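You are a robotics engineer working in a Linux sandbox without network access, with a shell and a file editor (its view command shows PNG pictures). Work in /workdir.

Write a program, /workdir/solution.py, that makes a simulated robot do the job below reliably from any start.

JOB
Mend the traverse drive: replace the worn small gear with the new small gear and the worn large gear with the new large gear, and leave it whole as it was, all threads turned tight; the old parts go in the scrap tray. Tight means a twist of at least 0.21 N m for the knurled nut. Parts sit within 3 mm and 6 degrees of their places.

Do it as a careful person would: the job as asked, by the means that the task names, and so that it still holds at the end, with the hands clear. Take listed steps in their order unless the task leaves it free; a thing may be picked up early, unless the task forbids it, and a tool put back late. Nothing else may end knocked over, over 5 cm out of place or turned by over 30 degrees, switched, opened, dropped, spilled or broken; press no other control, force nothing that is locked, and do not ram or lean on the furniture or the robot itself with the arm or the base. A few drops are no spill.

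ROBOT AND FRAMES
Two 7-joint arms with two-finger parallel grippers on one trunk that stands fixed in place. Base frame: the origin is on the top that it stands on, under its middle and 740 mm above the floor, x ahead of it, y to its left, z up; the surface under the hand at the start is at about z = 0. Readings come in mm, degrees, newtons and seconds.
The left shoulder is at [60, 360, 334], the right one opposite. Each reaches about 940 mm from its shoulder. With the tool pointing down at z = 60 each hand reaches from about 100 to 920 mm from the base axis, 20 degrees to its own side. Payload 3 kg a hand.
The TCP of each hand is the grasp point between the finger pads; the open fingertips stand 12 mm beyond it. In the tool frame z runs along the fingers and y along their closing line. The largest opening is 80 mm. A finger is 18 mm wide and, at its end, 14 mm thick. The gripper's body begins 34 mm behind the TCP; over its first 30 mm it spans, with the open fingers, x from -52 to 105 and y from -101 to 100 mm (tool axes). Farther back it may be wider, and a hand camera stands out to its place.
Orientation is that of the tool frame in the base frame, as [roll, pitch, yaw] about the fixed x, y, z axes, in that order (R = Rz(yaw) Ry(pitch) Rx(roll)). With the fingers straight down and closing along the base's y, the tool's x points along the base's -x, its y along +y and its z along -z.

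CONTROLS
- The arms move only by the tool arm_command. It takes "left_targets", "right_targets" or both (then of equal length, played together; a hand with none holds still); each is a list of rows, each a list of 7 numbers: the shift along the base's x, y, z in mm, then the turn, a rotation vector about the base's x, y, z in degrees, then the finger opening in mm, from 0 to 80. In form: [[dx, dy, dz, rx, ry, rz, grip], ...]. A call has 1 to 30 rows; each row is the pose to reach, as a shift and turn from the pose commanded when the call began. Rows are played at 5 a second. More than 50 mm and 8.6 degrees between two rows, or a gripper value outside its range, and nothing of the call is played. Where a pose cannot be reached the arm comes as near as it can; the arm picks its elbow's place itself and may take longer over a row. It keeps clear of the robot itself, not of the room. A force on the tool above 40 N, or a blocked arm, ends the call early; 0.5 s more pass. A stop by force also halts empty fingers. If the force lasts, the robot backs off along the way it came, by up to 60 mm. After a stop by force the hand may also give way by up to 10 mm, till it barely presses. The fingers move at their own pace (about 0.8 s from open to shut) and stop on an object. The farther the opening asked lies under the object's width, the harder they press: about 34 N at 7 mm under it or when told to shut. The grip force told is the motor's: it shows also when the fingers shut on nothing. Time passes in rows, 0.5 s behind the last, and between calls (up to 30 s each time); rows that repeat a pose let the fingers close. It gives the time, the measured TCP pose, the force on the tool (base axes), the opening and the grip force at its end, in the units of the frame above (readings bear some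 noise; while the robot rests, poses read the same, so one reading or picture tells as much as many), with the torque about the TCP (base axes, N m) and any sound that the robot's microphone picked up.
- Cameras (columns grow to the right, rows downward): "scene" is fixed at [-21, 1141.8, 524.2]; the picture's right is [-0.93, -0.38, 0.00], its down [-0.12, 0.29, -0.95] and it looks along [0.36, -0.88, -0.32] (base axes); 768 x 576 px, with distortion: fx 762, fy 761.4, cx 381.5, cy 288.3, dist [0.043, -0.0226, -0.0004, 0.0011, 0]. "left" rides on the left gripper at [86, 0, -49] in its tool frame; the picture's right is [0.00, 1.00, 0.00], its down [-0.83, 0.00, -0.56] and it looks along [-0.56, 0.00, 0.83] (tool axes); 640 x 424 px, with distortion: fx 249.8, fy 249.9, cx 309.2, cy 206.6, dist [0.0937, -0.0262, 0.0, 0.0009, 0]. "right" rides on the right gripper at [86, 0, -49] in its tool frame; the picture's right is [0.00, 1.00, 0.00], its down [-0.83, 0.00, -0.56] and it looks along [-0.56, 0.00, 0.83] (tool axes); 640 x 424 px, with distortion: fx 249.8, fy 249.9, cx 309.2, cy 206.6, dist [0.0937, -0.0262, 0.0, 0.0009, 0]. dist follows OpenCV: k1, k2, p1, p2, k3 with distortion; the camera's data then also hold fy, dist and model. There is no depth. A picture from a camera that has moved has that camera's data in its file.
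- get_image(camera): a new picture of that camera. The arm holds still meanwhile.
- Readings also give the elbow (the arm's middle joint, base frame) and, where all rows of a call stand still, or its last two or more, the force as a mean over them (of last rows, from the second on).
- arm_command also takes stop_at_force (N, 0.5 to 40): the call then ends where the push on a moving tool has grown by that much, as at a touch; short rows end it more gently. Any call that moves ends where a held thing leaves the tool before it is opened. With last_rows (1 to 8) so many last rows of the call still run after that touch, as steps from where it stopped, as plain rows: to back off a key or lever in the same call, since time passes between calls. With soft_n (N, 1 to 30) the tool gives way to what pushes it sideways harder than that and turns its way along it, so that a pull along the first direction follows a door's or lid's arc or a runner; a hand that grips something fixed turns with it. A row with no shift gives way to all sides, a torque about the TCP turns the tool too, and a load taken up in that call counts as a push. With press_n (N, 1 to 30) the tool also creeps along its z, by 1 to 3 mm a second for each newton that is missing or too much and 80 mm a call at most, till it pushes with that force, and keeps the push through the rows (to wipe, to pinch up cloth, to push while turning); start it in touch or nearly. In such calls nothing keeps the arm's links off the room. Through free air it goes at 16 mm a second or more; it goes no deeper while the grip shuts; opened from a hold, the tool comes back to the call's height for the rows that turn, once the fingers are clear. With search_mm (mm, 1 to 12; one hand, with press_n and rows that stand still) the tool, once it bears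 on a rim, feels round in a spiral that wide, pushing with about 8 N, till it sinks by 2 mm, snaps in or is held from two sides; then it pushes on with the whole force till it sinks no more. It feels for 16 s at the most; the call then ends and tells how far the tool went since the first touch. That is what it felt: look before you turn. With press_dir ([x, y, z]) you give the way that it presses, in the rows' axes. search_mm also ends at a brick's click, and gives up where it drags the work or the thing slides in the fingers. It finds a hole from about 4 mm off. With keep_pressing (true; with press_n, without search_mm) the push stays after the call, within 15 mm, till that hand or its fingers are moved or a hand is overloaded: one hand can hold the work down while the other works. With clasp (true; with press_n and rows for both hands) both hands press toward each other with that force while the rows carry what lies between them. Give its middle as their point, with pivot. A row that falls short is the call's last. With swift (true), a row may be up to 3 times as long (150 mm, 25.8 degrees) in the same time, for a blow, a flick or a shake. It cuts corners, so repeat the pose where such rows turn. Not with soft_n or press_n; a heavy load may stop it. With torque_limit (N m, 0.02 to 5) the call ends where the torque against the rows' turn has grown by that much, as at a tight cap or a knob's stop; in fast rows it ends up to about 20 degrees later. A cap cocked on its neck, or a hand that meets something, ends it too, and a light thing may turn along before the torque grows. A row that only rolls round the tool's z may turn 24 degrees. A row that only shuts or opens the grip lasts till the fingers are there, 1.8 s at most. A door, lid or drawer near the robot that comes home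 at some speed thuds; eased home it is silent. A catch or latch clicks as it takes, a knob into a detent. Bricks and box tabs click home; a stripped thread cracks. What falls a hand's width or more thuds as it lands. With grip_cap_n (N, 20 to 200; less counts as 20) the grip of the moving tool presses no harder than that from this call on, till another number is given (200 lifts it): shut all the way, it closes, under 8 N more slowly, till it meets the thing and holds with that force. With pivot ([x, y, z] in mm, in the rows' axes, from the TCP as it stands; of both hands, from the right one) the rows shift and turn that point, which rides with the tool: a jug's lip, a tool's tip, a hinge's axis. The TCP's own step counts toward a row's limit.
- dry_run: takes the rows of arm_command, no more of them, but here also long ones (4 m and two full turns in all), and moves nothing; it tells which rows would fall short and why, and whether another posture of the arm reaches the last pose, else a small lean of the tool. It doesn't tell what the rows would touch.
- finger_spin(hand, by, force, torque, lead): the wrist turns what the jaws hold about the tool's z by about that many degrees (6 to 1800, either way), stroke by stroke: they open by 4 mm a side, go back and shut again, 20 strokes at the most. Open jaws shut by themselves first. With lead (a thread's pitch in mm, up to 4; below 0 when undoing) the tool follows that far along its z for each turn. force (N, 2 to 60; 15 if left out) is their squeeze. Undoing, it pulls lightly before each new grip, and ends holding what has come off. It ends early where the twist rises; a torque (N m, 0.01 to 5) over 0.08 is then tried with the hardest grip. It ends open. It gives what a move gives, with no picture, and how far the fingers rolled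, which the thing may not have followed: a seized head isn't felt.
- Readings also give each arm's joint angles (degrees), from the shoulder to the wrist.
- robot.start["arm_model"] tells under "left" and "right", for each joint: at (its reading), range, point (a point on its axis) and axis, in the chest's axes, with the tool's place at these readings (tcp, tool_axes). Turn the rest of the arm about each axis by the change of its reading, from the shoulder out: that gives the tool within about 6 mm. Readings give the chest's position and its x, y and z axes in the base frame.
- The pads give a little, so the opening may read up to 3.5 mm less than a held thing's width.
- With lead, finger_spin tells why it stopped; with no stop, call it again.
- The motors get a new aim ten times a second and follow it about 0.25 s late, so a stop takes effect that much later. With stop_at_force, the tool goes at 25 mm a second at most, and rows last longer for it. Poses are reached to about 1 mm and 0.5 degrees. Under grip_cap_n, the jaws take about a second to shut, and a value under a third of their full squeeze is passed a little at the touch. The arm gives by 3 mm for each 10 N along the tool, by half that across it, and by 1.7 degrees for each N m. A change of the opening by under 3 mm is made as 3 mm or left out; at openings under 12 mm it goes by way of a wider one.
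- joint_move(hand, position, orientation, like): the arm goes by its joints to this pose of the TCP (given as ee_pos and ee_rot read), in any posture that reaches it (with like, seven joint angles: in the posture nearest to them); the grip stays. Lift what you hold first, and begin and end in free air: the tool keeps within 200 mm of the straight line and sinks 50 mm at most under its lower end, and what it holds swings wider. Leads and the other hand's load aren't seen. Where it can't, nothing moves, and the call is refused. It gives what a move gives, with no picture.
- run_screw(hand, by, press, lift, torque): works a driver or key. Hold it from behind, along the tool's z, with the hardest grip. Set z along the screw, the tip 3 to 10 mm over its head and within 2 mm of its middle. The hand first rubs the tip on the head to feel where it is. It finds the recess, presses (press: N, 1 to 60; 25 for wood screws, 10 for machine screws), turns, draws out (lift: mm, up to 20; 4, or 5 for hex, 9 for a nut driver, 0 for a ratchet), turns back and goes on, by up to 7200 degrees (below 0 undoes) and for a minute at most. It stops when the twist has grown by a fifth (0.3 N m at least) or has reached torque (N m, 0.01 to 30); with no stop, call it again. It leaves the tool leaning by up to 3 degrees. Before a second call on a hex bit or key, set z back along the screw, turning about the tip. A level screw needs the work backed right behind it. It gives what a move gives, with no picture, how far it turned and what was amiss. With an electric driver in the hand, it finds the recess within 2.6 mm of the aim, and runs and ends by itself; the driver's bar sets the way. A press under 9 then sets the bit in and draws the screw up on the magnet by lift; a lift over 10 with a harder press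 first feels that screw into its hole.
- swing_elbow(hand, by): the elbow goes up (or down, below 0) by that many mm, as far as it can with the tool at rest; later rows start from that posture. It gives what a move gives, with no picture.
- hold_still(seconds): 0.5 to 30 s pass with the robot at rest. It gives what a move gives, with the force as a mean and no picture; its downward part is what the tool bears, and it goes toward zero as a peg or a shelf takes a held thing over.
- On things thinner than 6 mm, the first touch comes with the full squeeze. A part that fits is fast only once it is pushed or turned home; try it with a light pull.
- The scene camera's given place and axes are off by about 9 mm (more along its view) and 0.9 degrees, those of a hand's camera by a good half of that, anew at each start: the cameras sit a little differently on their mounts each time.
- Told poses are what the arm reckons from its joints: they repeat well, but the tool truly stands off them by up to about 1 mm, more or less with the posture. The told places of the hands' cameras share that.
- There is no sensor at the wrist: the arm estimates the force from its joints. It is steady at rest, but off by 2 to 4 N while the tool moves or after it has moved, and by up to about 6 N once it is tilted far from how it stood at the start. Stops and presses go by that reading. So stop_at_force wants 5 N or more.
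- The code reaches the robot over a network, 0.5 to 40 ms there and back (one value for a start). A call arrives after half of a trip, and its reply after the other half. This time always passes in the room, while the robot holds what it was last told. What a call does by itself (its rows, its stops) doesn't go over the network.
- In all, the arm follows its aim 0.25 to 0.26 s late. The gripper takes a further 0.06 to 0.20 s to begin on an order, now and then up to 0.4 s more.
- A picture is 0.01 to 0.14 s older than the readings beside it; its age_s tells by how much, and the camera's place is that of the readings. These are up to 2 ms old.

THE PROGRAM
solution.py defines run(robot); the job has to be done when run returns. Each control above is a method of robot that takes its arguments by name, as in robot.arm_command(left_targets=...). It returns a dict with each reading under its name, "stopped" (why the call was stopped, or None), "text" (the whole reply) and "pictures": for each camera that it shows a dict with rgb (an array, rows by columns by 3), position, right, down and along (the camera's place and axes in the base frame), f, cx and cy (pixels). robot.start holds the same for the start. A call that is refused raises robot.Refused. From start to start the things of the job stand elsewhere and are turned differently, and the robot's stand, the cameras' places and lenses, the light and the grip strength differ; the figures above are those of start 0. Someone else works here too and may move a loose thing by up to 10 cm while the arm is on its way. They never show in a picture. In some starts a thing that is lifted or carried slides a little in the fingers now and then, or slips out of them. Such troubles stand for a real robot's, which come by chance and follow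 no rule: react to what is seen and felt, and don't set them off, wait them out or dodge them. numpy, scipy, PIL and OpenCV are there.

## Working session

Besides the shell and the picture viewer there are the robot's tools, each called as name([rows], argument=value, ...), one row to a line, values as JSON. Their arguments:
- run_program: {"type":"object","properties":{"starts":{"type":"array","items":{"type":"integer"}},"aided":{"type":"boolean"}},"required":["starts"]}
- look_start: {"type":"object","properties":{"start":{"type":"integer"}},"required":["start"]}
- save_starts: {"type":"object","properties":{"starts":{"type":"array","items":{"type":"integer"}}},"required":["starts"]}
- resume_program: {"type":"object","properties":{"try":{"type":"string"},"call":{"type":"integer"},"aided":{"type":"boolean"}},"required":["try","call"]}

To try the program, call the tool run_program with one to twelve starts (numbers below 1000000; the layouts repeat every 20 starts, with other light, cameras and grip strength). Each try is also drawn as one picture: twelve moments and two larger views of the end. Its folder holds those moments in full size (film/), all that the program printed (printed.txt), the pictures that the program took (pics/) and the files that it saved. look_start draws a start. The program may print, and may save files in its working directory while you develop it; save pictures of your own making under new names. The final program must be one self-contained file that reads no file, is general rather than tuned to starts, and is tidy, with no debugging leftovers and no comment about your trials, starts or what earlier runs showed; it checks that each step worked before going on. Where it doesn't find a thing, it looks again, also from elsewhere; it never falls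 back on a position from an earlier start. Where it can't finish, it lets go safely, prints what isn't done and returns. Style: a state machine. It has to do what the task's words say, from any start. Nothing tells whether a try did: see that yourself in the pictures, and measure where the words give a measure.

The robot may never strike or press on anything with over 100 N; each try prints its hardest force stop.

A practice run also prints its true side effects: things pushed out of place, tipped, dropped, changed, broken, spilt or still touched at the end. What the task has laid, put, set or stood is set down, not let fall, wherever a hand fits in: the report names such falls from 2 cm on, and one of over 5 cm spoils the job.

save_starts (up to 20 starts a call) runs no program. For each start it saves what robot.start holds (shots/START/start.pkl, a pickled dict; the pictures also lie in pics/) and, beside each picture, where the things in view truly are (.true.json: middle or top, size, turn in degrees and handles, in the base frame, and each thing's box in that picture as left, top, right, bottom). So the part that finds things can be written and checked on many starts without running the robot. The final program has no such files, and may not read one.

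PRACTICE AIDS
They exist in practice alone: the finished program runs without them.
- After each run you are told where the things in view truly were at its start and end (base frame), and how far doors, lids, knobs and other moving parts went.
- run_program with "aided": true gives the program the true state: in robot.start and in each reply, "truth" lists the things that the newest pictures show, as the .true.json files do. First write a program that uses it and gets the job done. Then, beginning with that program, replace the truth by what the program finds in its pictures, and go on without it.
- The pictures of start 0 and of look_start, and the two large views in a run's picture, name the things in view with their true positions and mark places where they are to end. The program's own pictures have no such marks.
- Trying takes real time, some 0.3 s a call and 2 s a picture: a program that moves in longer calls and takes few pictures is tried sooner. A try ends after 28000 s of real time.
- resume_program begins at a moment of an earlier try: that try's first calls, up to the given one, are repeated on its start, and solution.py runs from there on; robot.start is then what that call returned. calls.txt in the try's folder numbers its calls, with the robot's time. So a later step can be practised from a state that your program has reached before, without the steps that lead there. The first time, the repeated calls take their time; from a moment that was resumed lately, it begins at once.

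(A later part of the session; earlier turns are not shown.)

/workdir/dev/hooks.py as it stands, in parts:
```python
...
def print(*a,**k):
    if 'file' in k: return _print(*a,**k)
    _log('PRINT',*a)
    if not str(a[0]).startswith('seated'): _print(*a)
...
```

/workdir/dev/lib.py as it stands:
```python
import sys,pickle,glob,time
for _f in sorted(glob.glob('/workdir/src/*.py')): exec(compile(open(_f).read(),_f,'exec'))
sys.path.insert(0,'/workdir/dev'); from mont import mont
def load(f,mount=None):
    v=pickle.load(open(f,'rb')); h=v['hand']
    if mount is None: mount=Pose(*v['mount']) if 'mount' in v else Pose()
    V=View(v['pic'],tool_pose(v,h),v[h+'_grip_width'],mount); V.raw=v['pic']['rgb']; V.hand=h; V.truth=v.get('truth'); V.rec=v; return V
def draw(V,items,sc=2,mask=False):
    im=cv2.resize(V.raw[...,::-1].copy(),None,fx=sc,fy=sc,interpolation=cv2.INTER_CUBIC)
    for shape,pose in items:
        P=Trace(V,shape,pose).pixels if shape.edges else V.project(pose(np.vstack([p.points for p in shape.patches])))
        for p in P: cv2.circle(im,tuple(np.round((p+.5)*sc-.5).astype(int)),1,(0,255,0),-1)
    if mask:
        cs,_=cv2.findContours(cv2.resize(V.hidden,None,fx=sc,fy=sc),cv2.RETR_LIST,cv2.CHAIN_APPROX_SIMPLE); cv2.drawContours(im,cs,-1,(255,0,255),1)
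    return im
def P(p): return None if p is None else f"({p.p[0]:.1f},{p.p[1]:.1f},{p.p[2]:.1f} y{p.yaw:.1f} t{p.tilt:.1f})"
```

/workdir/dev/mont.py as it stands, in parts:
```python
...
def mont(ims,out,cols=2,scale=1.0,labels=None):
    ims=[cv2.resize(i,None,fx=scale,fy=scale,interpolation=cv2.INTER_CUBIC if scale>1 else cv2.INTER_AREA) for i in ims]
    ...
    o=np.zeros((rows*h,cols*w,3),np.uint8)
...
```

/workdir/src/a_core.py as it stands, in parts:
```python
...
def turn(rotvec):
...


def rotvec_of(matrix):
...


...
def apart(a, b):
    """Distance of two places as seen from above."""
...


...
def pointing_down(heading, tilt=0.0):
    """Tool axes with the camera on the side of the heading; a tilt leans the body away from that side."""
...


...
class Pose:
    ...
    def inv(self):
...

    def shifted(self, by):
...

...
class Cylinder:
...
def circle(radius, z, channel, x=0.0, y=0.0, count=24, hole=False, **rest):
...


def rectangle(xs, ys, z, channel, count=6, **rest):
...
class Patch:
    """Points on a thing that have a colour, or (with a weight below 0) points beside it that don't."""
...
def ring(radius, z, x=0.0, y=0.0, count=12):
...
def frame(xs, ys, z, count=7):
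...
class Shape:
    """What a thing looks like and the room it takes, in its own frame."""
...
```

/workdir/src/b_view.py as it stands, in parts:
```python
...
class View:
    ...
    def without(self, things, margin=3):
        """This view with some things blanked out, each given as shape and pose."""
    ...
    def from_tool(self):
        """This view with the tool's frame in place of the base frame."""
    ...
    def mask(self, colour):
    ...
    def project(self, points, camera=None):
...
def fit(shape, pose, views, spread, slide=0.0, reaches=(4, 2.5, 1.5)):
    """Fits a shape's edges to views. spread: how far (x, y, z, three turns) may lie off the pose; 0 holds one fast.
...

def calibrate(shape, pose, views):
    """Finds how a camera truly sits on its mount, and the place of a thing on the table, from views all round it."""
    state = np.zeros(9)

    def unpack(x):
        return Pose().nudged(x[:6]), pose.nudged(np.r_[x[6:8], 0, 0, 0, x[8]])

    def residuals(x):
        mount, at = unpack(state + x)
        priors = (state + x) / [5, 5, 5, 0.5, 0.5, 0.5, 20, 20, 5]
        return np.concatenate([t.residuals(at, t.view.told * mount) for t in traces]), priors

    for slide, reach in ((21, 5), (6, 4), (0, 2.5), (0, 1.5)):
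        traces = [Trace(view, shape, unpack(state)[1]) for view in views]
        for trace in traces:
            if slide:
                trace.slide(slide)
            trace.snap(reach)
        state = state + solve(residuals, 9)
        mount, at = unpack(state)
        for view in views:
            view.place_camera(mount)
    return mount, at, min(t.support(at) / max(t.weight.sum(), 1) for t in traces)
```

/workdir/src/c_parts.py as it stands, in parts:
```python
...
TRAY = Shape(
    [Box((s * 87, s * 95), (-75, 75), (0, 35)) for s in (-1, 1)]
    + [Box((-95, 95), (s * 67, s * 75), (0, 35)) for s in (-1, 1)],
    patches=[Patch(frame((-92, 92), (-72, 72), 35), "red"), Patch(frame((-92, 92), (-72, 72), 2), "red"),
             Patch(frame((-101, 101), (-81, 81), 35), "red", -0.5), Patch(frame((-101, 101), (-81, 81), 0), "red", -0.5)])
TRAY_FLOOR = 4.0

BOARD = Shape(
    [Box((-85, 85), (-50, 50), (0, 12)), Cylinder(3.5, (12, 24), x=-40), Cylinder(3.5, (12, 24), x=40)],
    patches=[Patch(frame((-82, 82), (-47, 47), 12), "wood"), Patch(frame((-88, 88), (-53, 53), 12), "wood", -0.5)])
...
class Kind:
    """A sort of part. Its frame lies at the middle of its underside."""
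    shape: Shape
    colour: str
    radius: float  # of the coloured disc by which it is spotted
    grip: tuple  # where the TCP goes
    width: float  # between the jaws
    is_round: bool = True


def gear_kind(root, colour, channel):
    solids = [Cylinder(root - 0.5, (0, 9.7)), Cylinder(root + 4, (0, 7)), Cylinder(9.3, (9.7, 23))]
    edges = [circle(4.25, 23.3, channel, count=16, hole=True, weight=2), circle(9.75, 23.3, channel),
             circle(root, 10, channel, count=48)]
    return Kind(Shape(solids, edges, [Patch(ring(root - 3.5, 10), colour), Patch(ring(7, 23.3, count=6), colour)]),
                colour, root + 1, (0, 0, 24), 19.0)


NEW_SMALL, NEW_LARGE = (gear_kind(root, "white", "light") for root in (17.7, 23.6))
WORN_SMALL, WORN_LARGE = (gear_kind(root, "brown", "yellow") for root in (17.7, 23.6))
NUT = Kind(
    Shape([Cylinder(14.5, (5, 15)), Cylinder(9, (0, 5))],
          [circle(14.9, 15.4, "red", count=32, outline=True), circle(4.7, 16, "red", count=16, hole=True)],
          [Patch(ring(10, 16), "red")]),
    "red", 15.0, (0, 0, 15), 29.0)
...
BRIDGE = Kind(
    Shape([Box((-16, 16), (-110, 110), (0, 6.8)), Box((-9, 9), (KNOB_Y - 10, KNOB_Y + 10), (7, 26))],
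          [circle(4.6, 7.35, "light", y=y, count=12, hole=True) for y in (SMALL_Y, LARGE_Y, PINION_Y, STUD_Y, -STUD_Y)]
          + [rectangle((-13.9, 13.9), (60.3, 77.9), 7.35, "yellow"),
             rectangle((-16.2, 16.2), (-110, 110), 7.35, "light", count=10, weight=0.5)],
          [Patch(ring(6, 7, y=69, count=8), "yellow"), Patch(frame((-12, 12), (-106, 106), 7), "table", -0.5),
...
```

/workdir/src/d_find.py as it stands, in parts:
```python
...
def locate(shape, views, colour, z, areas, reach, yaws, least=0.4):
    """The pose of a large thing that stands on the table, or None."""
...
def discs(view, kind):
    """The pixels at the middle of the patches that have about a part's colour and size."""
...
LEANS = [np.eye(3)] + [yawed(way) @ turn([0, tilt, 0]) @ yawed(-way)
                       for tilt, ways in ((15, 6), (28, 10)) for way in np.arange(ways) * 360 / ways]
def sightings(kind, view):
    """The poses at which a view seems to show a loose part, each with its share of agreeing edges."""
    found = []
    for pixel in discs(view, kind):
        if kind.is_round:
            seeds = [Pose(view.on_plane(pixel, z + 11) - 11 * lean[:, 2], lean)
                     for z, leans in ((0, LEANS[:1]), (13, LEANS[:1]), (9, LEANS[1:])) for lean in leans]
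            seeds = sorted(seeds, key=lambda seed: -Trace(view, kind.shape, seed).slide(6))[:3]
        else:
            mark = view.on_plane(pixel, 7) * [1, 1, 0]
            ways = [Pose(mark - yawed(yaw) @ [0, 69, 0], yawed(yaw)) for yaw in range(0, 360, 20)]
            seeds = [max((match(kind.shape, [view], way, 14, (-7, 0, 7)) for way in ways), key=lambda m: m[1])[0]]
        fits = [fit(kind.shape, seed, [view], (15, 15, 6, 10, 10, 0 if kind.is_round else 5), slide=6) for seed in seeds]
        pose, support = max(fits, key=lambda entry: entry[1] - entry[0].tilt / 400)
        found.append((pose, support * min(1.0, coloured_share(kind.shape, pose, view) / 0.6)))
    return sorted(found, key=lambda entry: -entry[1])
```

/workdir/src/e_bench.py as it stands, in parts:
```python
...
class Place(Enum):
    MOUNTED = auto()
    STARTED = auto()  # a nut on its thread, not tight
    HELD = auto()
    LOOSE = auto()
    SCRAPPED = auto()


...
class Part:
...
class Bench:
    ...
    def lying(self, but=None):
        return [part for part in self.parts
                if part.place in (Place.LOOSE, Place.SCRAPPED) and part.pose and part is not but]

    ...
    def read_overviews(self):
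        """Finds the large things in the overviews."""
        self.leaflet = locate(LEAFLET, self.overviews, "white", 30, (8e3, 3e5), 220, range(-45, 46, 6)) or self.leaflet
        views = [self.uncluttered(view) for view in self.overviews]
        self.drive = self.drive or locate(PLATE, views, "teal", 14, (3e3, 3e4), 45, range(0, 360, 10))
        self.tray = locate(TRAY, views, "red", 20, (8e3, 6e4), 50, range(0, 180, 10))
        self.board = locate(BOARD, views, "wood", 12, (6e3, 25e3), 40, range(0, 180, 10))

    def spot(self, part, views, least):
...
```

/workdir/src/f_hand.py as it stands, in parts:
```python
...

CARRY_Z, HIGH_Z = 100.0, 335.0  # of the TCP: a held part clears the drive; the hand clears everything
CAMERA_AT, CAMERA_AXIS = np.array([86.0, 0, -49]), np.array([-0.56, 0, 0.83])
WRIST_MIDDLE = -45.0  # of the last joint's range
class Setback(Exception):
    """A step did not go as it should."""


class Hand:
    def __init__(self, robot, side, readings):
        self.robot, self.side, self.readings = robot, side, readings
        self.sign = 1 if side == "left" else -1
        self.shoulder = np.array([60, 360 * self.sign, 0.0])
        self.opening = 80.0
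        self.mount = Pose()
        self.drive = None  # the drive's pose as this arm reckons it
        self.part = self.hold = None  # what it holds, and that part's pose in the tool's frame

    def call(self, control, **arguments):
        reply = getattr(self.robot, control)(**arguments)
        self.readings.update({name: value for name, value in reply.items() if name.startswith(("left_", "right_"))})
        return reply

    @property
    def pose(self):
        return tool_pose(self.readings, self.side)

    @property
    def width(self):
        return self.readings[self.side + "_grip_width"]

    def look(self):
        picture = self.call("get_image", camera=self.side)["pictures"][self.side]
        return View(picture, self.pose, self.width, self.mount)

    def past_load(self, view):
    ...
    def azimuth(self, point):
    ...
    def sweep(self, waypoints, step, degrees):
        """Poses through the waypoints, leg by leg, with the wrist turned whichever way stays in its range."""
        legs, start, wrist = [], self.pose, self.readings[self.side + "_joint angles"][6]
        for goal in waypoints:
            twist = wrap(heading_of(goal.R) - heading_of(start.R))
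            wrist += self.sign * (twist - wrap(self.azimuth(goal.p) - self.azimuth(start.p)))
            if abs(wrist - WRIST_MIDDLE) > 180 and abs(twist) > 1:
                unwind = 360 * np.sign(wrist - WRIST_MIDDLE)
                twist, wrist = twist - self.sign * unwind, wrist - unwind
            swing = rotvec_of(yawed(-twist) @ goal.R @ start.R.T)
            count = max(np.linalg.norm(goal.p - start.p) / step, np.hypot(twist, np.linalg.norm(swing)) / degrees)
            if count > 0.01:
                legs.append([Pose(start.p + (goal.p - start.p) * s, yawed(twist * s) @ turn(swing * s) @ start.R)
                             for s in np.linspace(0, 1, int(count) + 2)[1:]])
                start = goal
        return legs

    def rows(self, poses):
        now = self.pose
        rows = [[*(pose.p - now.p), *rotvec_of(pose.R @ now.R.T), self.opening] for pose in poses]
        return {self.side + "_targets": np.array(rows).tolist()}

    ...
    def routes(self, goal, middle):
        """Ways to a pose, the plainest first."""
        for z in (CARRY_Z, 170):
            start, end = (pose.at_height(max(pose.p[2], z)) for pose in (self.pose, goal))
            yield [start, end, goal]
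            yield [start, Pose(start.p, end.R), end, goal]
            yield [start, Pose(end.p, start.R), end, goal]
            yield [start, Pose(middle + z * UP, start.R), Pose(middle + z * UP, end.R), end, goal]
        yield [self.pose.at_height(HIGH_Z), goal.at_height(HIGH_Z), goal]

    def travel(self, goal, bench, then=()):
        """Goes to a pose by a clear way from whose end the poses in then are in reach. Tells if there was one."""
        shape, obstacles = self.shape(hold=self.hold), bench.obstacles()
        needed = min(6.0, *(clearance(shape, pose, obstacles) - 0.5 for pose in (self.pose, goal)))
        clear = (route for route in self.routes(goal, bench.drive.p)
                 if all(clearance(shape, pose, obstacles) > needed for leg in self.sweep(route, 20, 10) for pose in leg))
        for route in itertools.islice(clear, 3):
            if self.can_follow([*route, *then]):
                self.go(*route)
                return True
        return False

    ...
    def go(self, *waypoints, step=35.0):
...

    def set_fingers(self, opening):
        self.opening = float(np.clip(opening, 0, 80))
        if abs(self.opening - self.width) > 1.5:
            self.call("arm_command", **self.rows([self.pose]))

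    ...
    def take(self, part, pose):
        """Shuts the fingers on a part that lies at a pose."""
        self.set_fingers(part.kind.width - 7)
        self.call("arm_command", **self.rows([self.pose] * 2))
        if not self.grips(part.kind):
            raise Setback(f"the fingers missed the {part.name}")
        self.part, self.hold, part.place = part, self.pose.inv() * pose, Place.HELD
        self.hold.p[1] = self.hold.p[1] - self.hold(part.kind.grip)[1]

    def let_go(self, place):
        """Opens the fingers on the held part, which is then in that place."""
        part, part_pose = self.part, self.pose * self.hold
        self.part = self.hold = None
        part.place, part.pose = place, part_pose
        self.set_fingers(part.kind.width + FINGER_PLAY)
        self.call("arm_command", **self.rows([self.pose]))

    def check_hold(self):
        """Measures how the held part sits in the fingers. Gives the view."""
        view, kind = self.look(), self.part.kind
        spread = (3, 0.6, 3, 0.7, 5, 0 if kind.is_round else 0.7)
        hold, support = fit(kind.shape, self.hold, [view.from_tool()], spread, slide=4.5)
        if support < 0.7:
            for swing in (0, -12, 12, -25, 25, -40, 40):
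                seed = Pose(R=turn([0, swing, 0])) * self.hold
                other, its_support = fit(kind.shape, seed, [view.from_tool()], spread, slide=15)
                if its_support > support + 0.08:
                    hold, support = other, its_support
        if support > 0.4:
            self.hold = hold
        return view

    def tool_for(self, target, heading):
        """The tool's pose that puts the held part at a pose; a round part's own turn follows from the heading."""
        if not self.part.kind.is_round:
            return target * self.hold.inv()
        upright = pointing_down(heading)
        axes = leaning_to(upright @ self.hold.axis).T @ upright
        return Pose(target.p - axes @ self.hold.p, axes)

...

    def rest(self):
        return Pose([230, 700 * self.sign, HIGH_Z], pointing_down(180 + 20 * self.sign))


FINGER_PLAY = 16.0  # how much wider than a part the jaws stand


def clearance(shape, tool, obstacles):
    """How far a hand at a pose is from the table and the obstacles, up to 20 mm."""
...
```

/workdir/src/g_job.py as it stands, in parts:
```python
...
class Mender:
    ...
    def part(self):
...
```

```bash
cd /workdir; python - <<'E'
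import re
def sub(f,a,b,n=1):
    s=open(f).read(); assert s.count(a)>=1,(f,a[:60]); open(f,'w').write(s.replace(a,b) if n==0 else s.replace(a,b,n))
c='src/c_parts.py'
sub(c,'''    patches=[Patch(frame((-92, 92), (-72, 72), 35), "red"), Patch(frame((-92, 92), (-72, 72), 2), "red"),
             Patch(frame((-101, 101), (-81, 81), 35), "red", -0.5), Patch(frame((-101, 101), (-81, 81), 0), "red", -0.5)])
''','''    [rectangle((-94.6, 94.6), (-74.6, 74.6), 34.4, "red", count=10, outline=True),
     rectangle((-94.8, 94.8), (-74.8, 74.8), 0.5, "red", count=10)],
    [Patch(frame((-92, 92), (-72, 72), 35), "red"), Patch(frame((-92, 92), (-72, 72), 2), "red"),
     Patch(frame((-101, 101), (-81, 81), 35), "red", -0.5), Patch(frame((-101, 101), (-81, 81), 0), "red", -0.5)])
''')
sub(c,'''    is_round: bool = True

''','''    is_round: bool = True
    held_shape: Shape = None  # if only some of its edges show well between the fingers

    @property
    def opening(self):
        """Of the jaws when they go round it."""
        return self.width + 16

''')
sub(c,'''    edges = [circle(4.25, 23.3, channel, count=16, hole=True, weight=2), circle(9.75, 23.3, channel),
             circle(root, 10, channel, count=48)]
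    return Kind(Shape(solids, edges, [Patch(ring(root - 3.5, 10), colour), Patch(ring(7, 23.3, count=6), colour)]),
                colour, root + 1, (0, 0, 24), 19.0)
''','''    bore, hub = circle(4.25, 23.3, channel, count=16, hole=True, weight=2), circle(9.75, 23.3, channel)
    patches = [Patch(ring(root - 3.5, 10), colour), Patch(ring(7, 23.3, count=6), colour)]
    return Kind(Shape(solids, [bore, hub, circle(root, 10, channel, count=48)], patches), colour, root + 1,
                (0, 0, 24), 19.0, held_shape=Shape(solids, [bore, circle(root + 0.3, 10, channel, count=48)]))
''')
sub(c,'''    Shape([Cylinder(14.5, (5, 15)), Cylinder(9, (0, 5))],
          [circle(14.9, 15.4, "red", count=32, outline=True), circle(4.7, 16, "red", count=16, hole=True)],
''','''    Shape([Cylinder(14.2, (6.5, 15)), Cylinder(9, (0.5, 5))],
          [circle(14.7, 15.65, "red", count=32, outline=True), circle(4.6, 16, "red", count=16, hole=True),
           circle(14.87, 6, "red", count=32), circle(10, 0, "red", count=32)],
''')
f='src/f_hand.py'
sub(f,'''        now = self.pose
        rows = [[*(pose.p - now.p), *rotvec_of(pose.R @ now.R.T), self.opening] for pose in poses]
''','''        """Poses as the rows of a call; a turn that passes 180 degrees runs on instead of changing its sign."""
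        now, rows, rotvec = self.pose, [], np.zeros(3)
        for pose in poses:
            short = rotvec_of(pose.R @ now.R.T)
            long = short * (1 - 360 / max(np.linalg.norm(short), 1e-9))
            rotvec = short if np.linalg.norm(short - rotvec) <= np.linalg.norm(long - rotvec) else long
            rows.append([*(pose.p - now.p), *rotvec, self.opening])
''')
sub(f,'''FINGER_PLAY = 16.0  # how much wider than a part the jaws stand


''','')
sub(f,'part.kind.width + FINGER_PLAY','part.kind.opening')
sub(f,'''        self.part = self.hold = None  # what it holds, and that part's pose in the tool's frame
''','''        self.part = None  # what it holds
        self.grasped = self.hold = None  # that part's pose in the tool's frame: when it was taken, and now
''')
sub(f,'''        self.part, self.hold, part.place = part, self.pose.inv() * pose, Place.HELD
        self.hold.p[1] = self.hold.p[1] - self.hold(part.kind.grip)[1]
''','''        hold = self.pose.inv() * pose
        self.grasped = self.hold = hold.shifted([0, -hold(part.kind.grip)[1], 0])
        self.part, part.place = part, Place.HELD
''')
sub(f,'''        self.part = self.hold = None
        part.place''','''        self.part = self.grasped = self.hold = None
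        part.place''')
s=open(f).read()
a=s.index('    def check_hold(self):'); b=s.index('    def tool_for(')
s=s[:a]+'''    def check_hold(self):
        """Measures how the held part sits in the fingers, in which it may have slid or swung. Gives the view."""
        view, kind = self.look(), self.part.kind
        shape, near, down = kind.held_shape or kind.shape, [view.from_tool()], -view.tool.R[2]
        slid = [self.grasped.shifted(by * down) for by in (0, 3, 6, 9)]
        hold, support = best_fit(shape, slid, near, (0.8, 0.5, 3, 0, 1.5, 0), slide=3)
        if support < 0.5:
            swung = [Pose(R=turn([0, swing, 0])) * seed for swing in (-30, -15, 15, 30) for seed in slid[::2]]
            other, its_support = best_fit(shape, swung, near, (2, 0.5, 3, 0, 8, 0), slide=9)
            if its_support > max(0.55, support + 0.15):
                hold, support = other, its_support
        if support > 0.35:
            self.hold = hold
        return view

'''+s[b:]
open(f,'w').write(s)
sub(f,'''        for z in (CARRY_Z, 170):
''','''        for z in ([LOAD_Z + self.part.kind.grip[2]] if self.part else []) + [CARRY_Z, 170]:
''')
sub(f,'''CARRY_Z, HIGH_Z = 100.0, 335.0  # of the TCP: a held part clears the drive; the hand clears everything
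''','''LOAD_Z = 42.0  # of a held part's underside: it clears the tray and all loose things
CARRY_Z, HIGH_Z = 100.0, 335.0  # of the TCP: a held part clears the drive; the hand clears everything
''')
sub(f,'itertools.islice(clear, 3)','itertools.islice(clear, 5)')
sub(f,'''        shape, obstacles = self.shape(hold=self.hold), bench.obstacles()
''','''        self.raise_elbow()
        shape, obstacles = self.shape(hold=self.hold), bench.obstacles()
''')
sub(f,'''    def set_fingers(self''','''    def raise_elbow(self):
        if abs(self.joints[2]) > 50:
            self.call("swing_elbow", hand=self.side, by=200)

    def park(self):
        """Goes from the gate to rest, and there takes the elbow back up if it has come round."""
        rest = Pose([230, 700 * self.sign, HIGH_Z], pointing_down(180 + 20 * self.sign))
        self.go(rest)
        self.call("swing_elbow", hand=self.side, by=200)
        if abs(self.joints[2]) > 60:
            self.call("joint_move", hand=self.side, position=rest.p.tolist(),
                      orientation=Rotation.from_matrix(rest.R).as_euler("xyz", degrees=True).tolist(),
                      like=[-self.sign * self.azimuth(rest.p), -30, 0, 147, 0, 62, -36])

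    def set_fingers(self''')
sub(f,'''
    def rest(self):
        return Pose([230, 700 * self.sign, HIGH_Z], pointing_down(180 + 20 * self.sign))
''','')
sub(f,'''self.pose, self.readings[self.side + "_joint angles"][6]''','self.pose, self.joints[6]')
sub(f,'''    def look(self):''','''    @property
    def joints(self):
        return self.readings[self.side + "_joint angles"]

    def look(self):''')
sub(f,'''    """A step did not go as it should."""
''','''    """A step did not go as it should."""


class OutOfReach(Setback):
    """There is no clear way to where a hand has to go."""
''')
sub('src/b_view.py','''def calibrate(shape''','''def best_fit(shape, seeds, views, spread, slide):
    """The best of the fits from several first guesses; an earlier guess wins a near tie."""
    fits = [fit(shape, seed, views, spread, slide=slide) for seed in seeds]
    return next(entry for entry in fits if entry[1] > max(support for _, support in fits) - 0.04)


def calibrate(shape''')
e='src/e_bench.py'
sub(e,'''    LOOSE = auto()
''','''    LOOSE = auto()
    ASTRAY = auto()  # fallen, or not where it was left
''')
sub(e,'part.place in (Place.LOOSE, Place.SCRAPPED) and','part.place in (Place.LOOSE, Place.ASTRAY, Place.SCRAPPED) and')
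sub(e,'''        self.tray = locate(TRAY, views, "red", 20, (8e3, 6e4), 50, range(0, 180, 10))
        self.board = locate(BOARD, views, "wood", 12, (6e3, 25e3), 40, range(0, 180, 10))
''','''        self.board = locate(BOARD, views, "wood", 12, (6e3, 25e3), 40, range(0, 180, 10)) or self.board
        tray = locate(TRAY, views, "red", 20, (8e3, 6e4), 50, range(0, 180, 10))
        if tray:
            self.tray, _ = fit(TRAY, tray, views, (8, 8, 0, 0, 0, 4), slide=9)
''')
sub('src/d_find.py','''((0, LEANS[:1]), (13, LEANS[:1]), (9, LEANS[1:])) for lean in leans]''','''(*((z, LEANS[:1]) for z in (0, 13, 28, 51)), (9, LEANS[1:])) for lean in leans]''')
E
cat > dev/t9.py <<'E'
exec(open('/workdir/dev/lib.py').read())
K={'new small gear':NEW_SMALL,'new large gear':NEW_LARGE,'worn small gear':WORN_SMALL,'worn large gear':WORN_LARGE,'bridge':BRIDGE}
TN={'small gear':NEW_SMALL,'large gear':NEW_LARGE,'worn small gear':WORN_SMALL,'worn large gear':WORN_LARGE}
for s in(40,42,44):
    last=None; out=''; tr=''; wo=''
    for f in sorted(glob.glob(f'/workdir/runs/015_start{s}/v*.pkl')):
        r=pickle.load(open(f,'rb'))
        if r['state']=='SCRAP':
            t=[t for t in r['truth'] if t['name']=='scrap tray' and 'centre' in t]
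            V=load(f)
            if t and apart(t[0]['centre'],V.tool.p)<100:
                T=Pose([*t[0]['centre'][:2],0]); W=V.without([(K[r['part']].shape,V.tool*Pose(*r['hold']))],6) if r['part'] else V
                p,sup=fit(TRAY,T.shifted([2,-2,0]),[W],(8,8,0,0,0,4),slide=12); tr+=f" {(p.p-T.p)[:2].round(1)}{sup:.2f}"
        if r['state'] in('SCRAP','PULL_OFF') and not r['part']:
            V=load(f)
            for t in r['truth']:
                if t['name'].startswith('worn') and 'centre' in t and apart(t['centre'],V.tool.p)<60:
                    k=TN[t['name']]; x=[(round(sup,2),(p.p+[0,0,12]-t['centre']).round(0).tolist(),round(p.tilt)) for p,sup in sightings(k,V) if apart(p.p,t['centre'])<25]
                    wo+=f"\n   {f[-7:-4]} {t['name']} z{t['centre'][2]} {x[:1]}"
        if not r['part']: last=None; continue
        if last is None: H=Pose(*r['hold']); n=0
        last=r['part']; n+=1
        k=K.get(r['part'],NUT)
        if n>2 or k in(NUT,BRIDGE): continue
        V=load(f); h=Hand(None,r['hand'],r); h.look=lambda:V; h.part=Part('',k,None,None); h.grasped=h.hold=H; h.check_hold()
        out+=f" {f[-7:-4]}{(h.hold.p-H.p).round(1).tolist()}{rotvec_of(h.hold.R@H.R.T)[1]:.1f}"
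    print(s,out); print('tray',tr); print(wo)
E
python dev/t9.py
```

```text
40  033[0.1, 0.2, -0.4]0.7 034[-0.0, 0.3, -0.4]0.7 043[0.1, 0.0, -0.2]0.2 044[0.0, -0.4, -0.0]0.2 048[-0.1, 0.3, 0.3]1.2 049[-0.0, 0.4, 0.7]1.3 053[0.1, 0.2, -0.1]1.4 054[-0.1, 0.2, -0.3]0.3
tray  [-0.7  0.1]0.56 [-0.3 -0.2]0.62 [-0.4 -0. ]0.38 [-0.3 -0.4]0.59 [ 0. -0.]0.66 [-0.3 -0.4]0.72 [-0.1  0. ]0.59 [-0.2 -0.1]0.66 [-0.3 -0.2]0.47 [-0.8 -0.1]0.50

   028 worn small gear z30.0 []
   028 worn large gear z30.0 []
   032 worn small gear z30.0 [(np.float64(0.61), [-1.0, -3.0, 2.0], 1)]
   032 worn large gear z30.0 [(np.float64(0.48), [-1.0, -0.0, 1.0], 1)]
   041 worn small gear z16.0 [(np.float64(0.59), [-2.0, -1.0, 1.0], 3)]
   042 worn large gear z30.0 [(np.float64(0.27), [10.0, 6.0, 9.0], 5)]
   045 worn large gear z16.0 [(np.float64(0.75), [-1.0, 1.0, 1.0], 0)]
42  033[-0.3, 0.1, 0.1]1.2 034[-0.2, 0.1, -0.1]1.7 037[-0.4, 0.1, 0.3]1.0 038[-0.2, 0.2, -0.2]1.4 052[0.1, -0.0, 0.3]1.3 053[-0.1, 0.3, 0.3]0.9 057[-0.2, 0.2, 0.3]0.9 058[-0.4, 0.6, 0.1]1.2
tray  [ 0.1 -0.1]0.62 [0.2 0. ]0.84 [ 0.1 -0. ]0.72 [0.1 0.1]0.94 [-0.   0.1]0.94 [-0.1  0. ]0.97 [ 0.2 -0. ]0.94 [0. 0.]0.97 [-0.2 -0.1]0.94 [-0.3  0.2]1.00

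   028 worn small gear z30.0 []
   028 worn large gear z30.0 []
   032 worn small gear z30.0 [(np.float64(0.57), [-0.0, 0.0, 1.0], 1)]
   032 worn large gear z30.0 [(np.float64(0.28), [1.0, 17.0, 10.0], 5)]
   035 worn small gear z16.0 [(np.float64(0.78), [-0.0, 0.0, -0.0], 1)]
   036 worn large gear z30.0 [(np.float64(0.22), [-0.0, -3.0, -5.0], 21)]
   045 worn large gear z16.0 [(np.float64(0.68), [-0.0, 1.0, 0.0], 1)]
44  033[-0.4, 0.5, 0.3]1.0 034[-0.0, 0.4, 0.2]0.7 037[0.2, 0.7, -0.2]0.3 038[0.1, 0.5, 0.1]0.4 042[0.1, 0.8, 0.1]1.2 043[-0.2, 0.5, 4.0]1.5 047[-0.1, -0.1, 0.2]1.1 048[-0.1, 0.3, 0.4]1.2
tray  [0.4 0.3]0.91 [0.2 0.3]0.97 [0.5 0. ]0.81 [ 0.7 -0.1]0.81

   028 worn small gear z30.0 []
   028 worn large gear z30.0 []
   032 worn small gear z30.0 [(np.float64(0.57), [0.0, -1.0, 2.0], 1)]
   032 worn large gear z30.0 [(np.float64(0.55), [-0.0, -0.0, 1.0], 1)]
   035 worn small gear z16.0 [(np.float64(0.64), [1.0, -0.0, 0.0], 2)]
   036 worn large gear z30.0 [(np.float64(0.23), [-0.0, 4.0, -7.0], 28)]
   039 worn small gear z16.0 [(np.float64(0.7), [0.0, -2.0, 1.0], 2)]
   039 worn large gear z16.0 [(np.float64(0.65), [1.0, -0.0, 0.0], 0)]
```

```bash
cd /workdir; cat > dev/t10.py <<'E'
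exec(open('/workdir/dev/lib.py').read())
ims=[];lab=[]
for s,n,name in((40,42,'large'),(42,32,'large'),(42,36,'large'),(44,36,'large'),(40,41,'small'),(44,39,'large')):
    V=load(f'/workdir/runs/015_start{s}/v{n:03d}.pkl'); k=WORN_LARGE if name=='large' else WORN_SMALL
    t=[t for t in V.truth if t['name']==f'worn {name} gear' and 'centre' in t][0]; T=Pose(np.array(t['centre'])-[0,0,12])
    p,sup=fit(k.shape,T,[V],(2,2,1,0,0,0),slide=3)
    V.raw=np.clip(V.raw*1.7,0,255).astype(np.uint8)
    c=(V.project(T([0,0,13]))+.5)*2
    im=draw(V,[(k.shape,p)],2)
    for q in discs(V,k): cv2.circle(im,(int(q[0]*2),int(q[1]*2)),4,(255,0,255),-1)
    ims.append(cv2.getRectSubPix(im,(320,320),tuple(map(float,c)))); lab.append(f'{s} {n} {sup:.2f}')
    m=cv2.resize((V.mask('brown')*255).astype(np.uint8),None,fx=2,fy=2); ims.append(cv2.getRectSubPix(cv2.merge([m]*3),(320,320),tuple(map(float,c)))); lab.append('')
mont(ims,'/workdir/pics/m.png',4,1,lab)
E
python dev/t10.py
```

```text
(no output)
```

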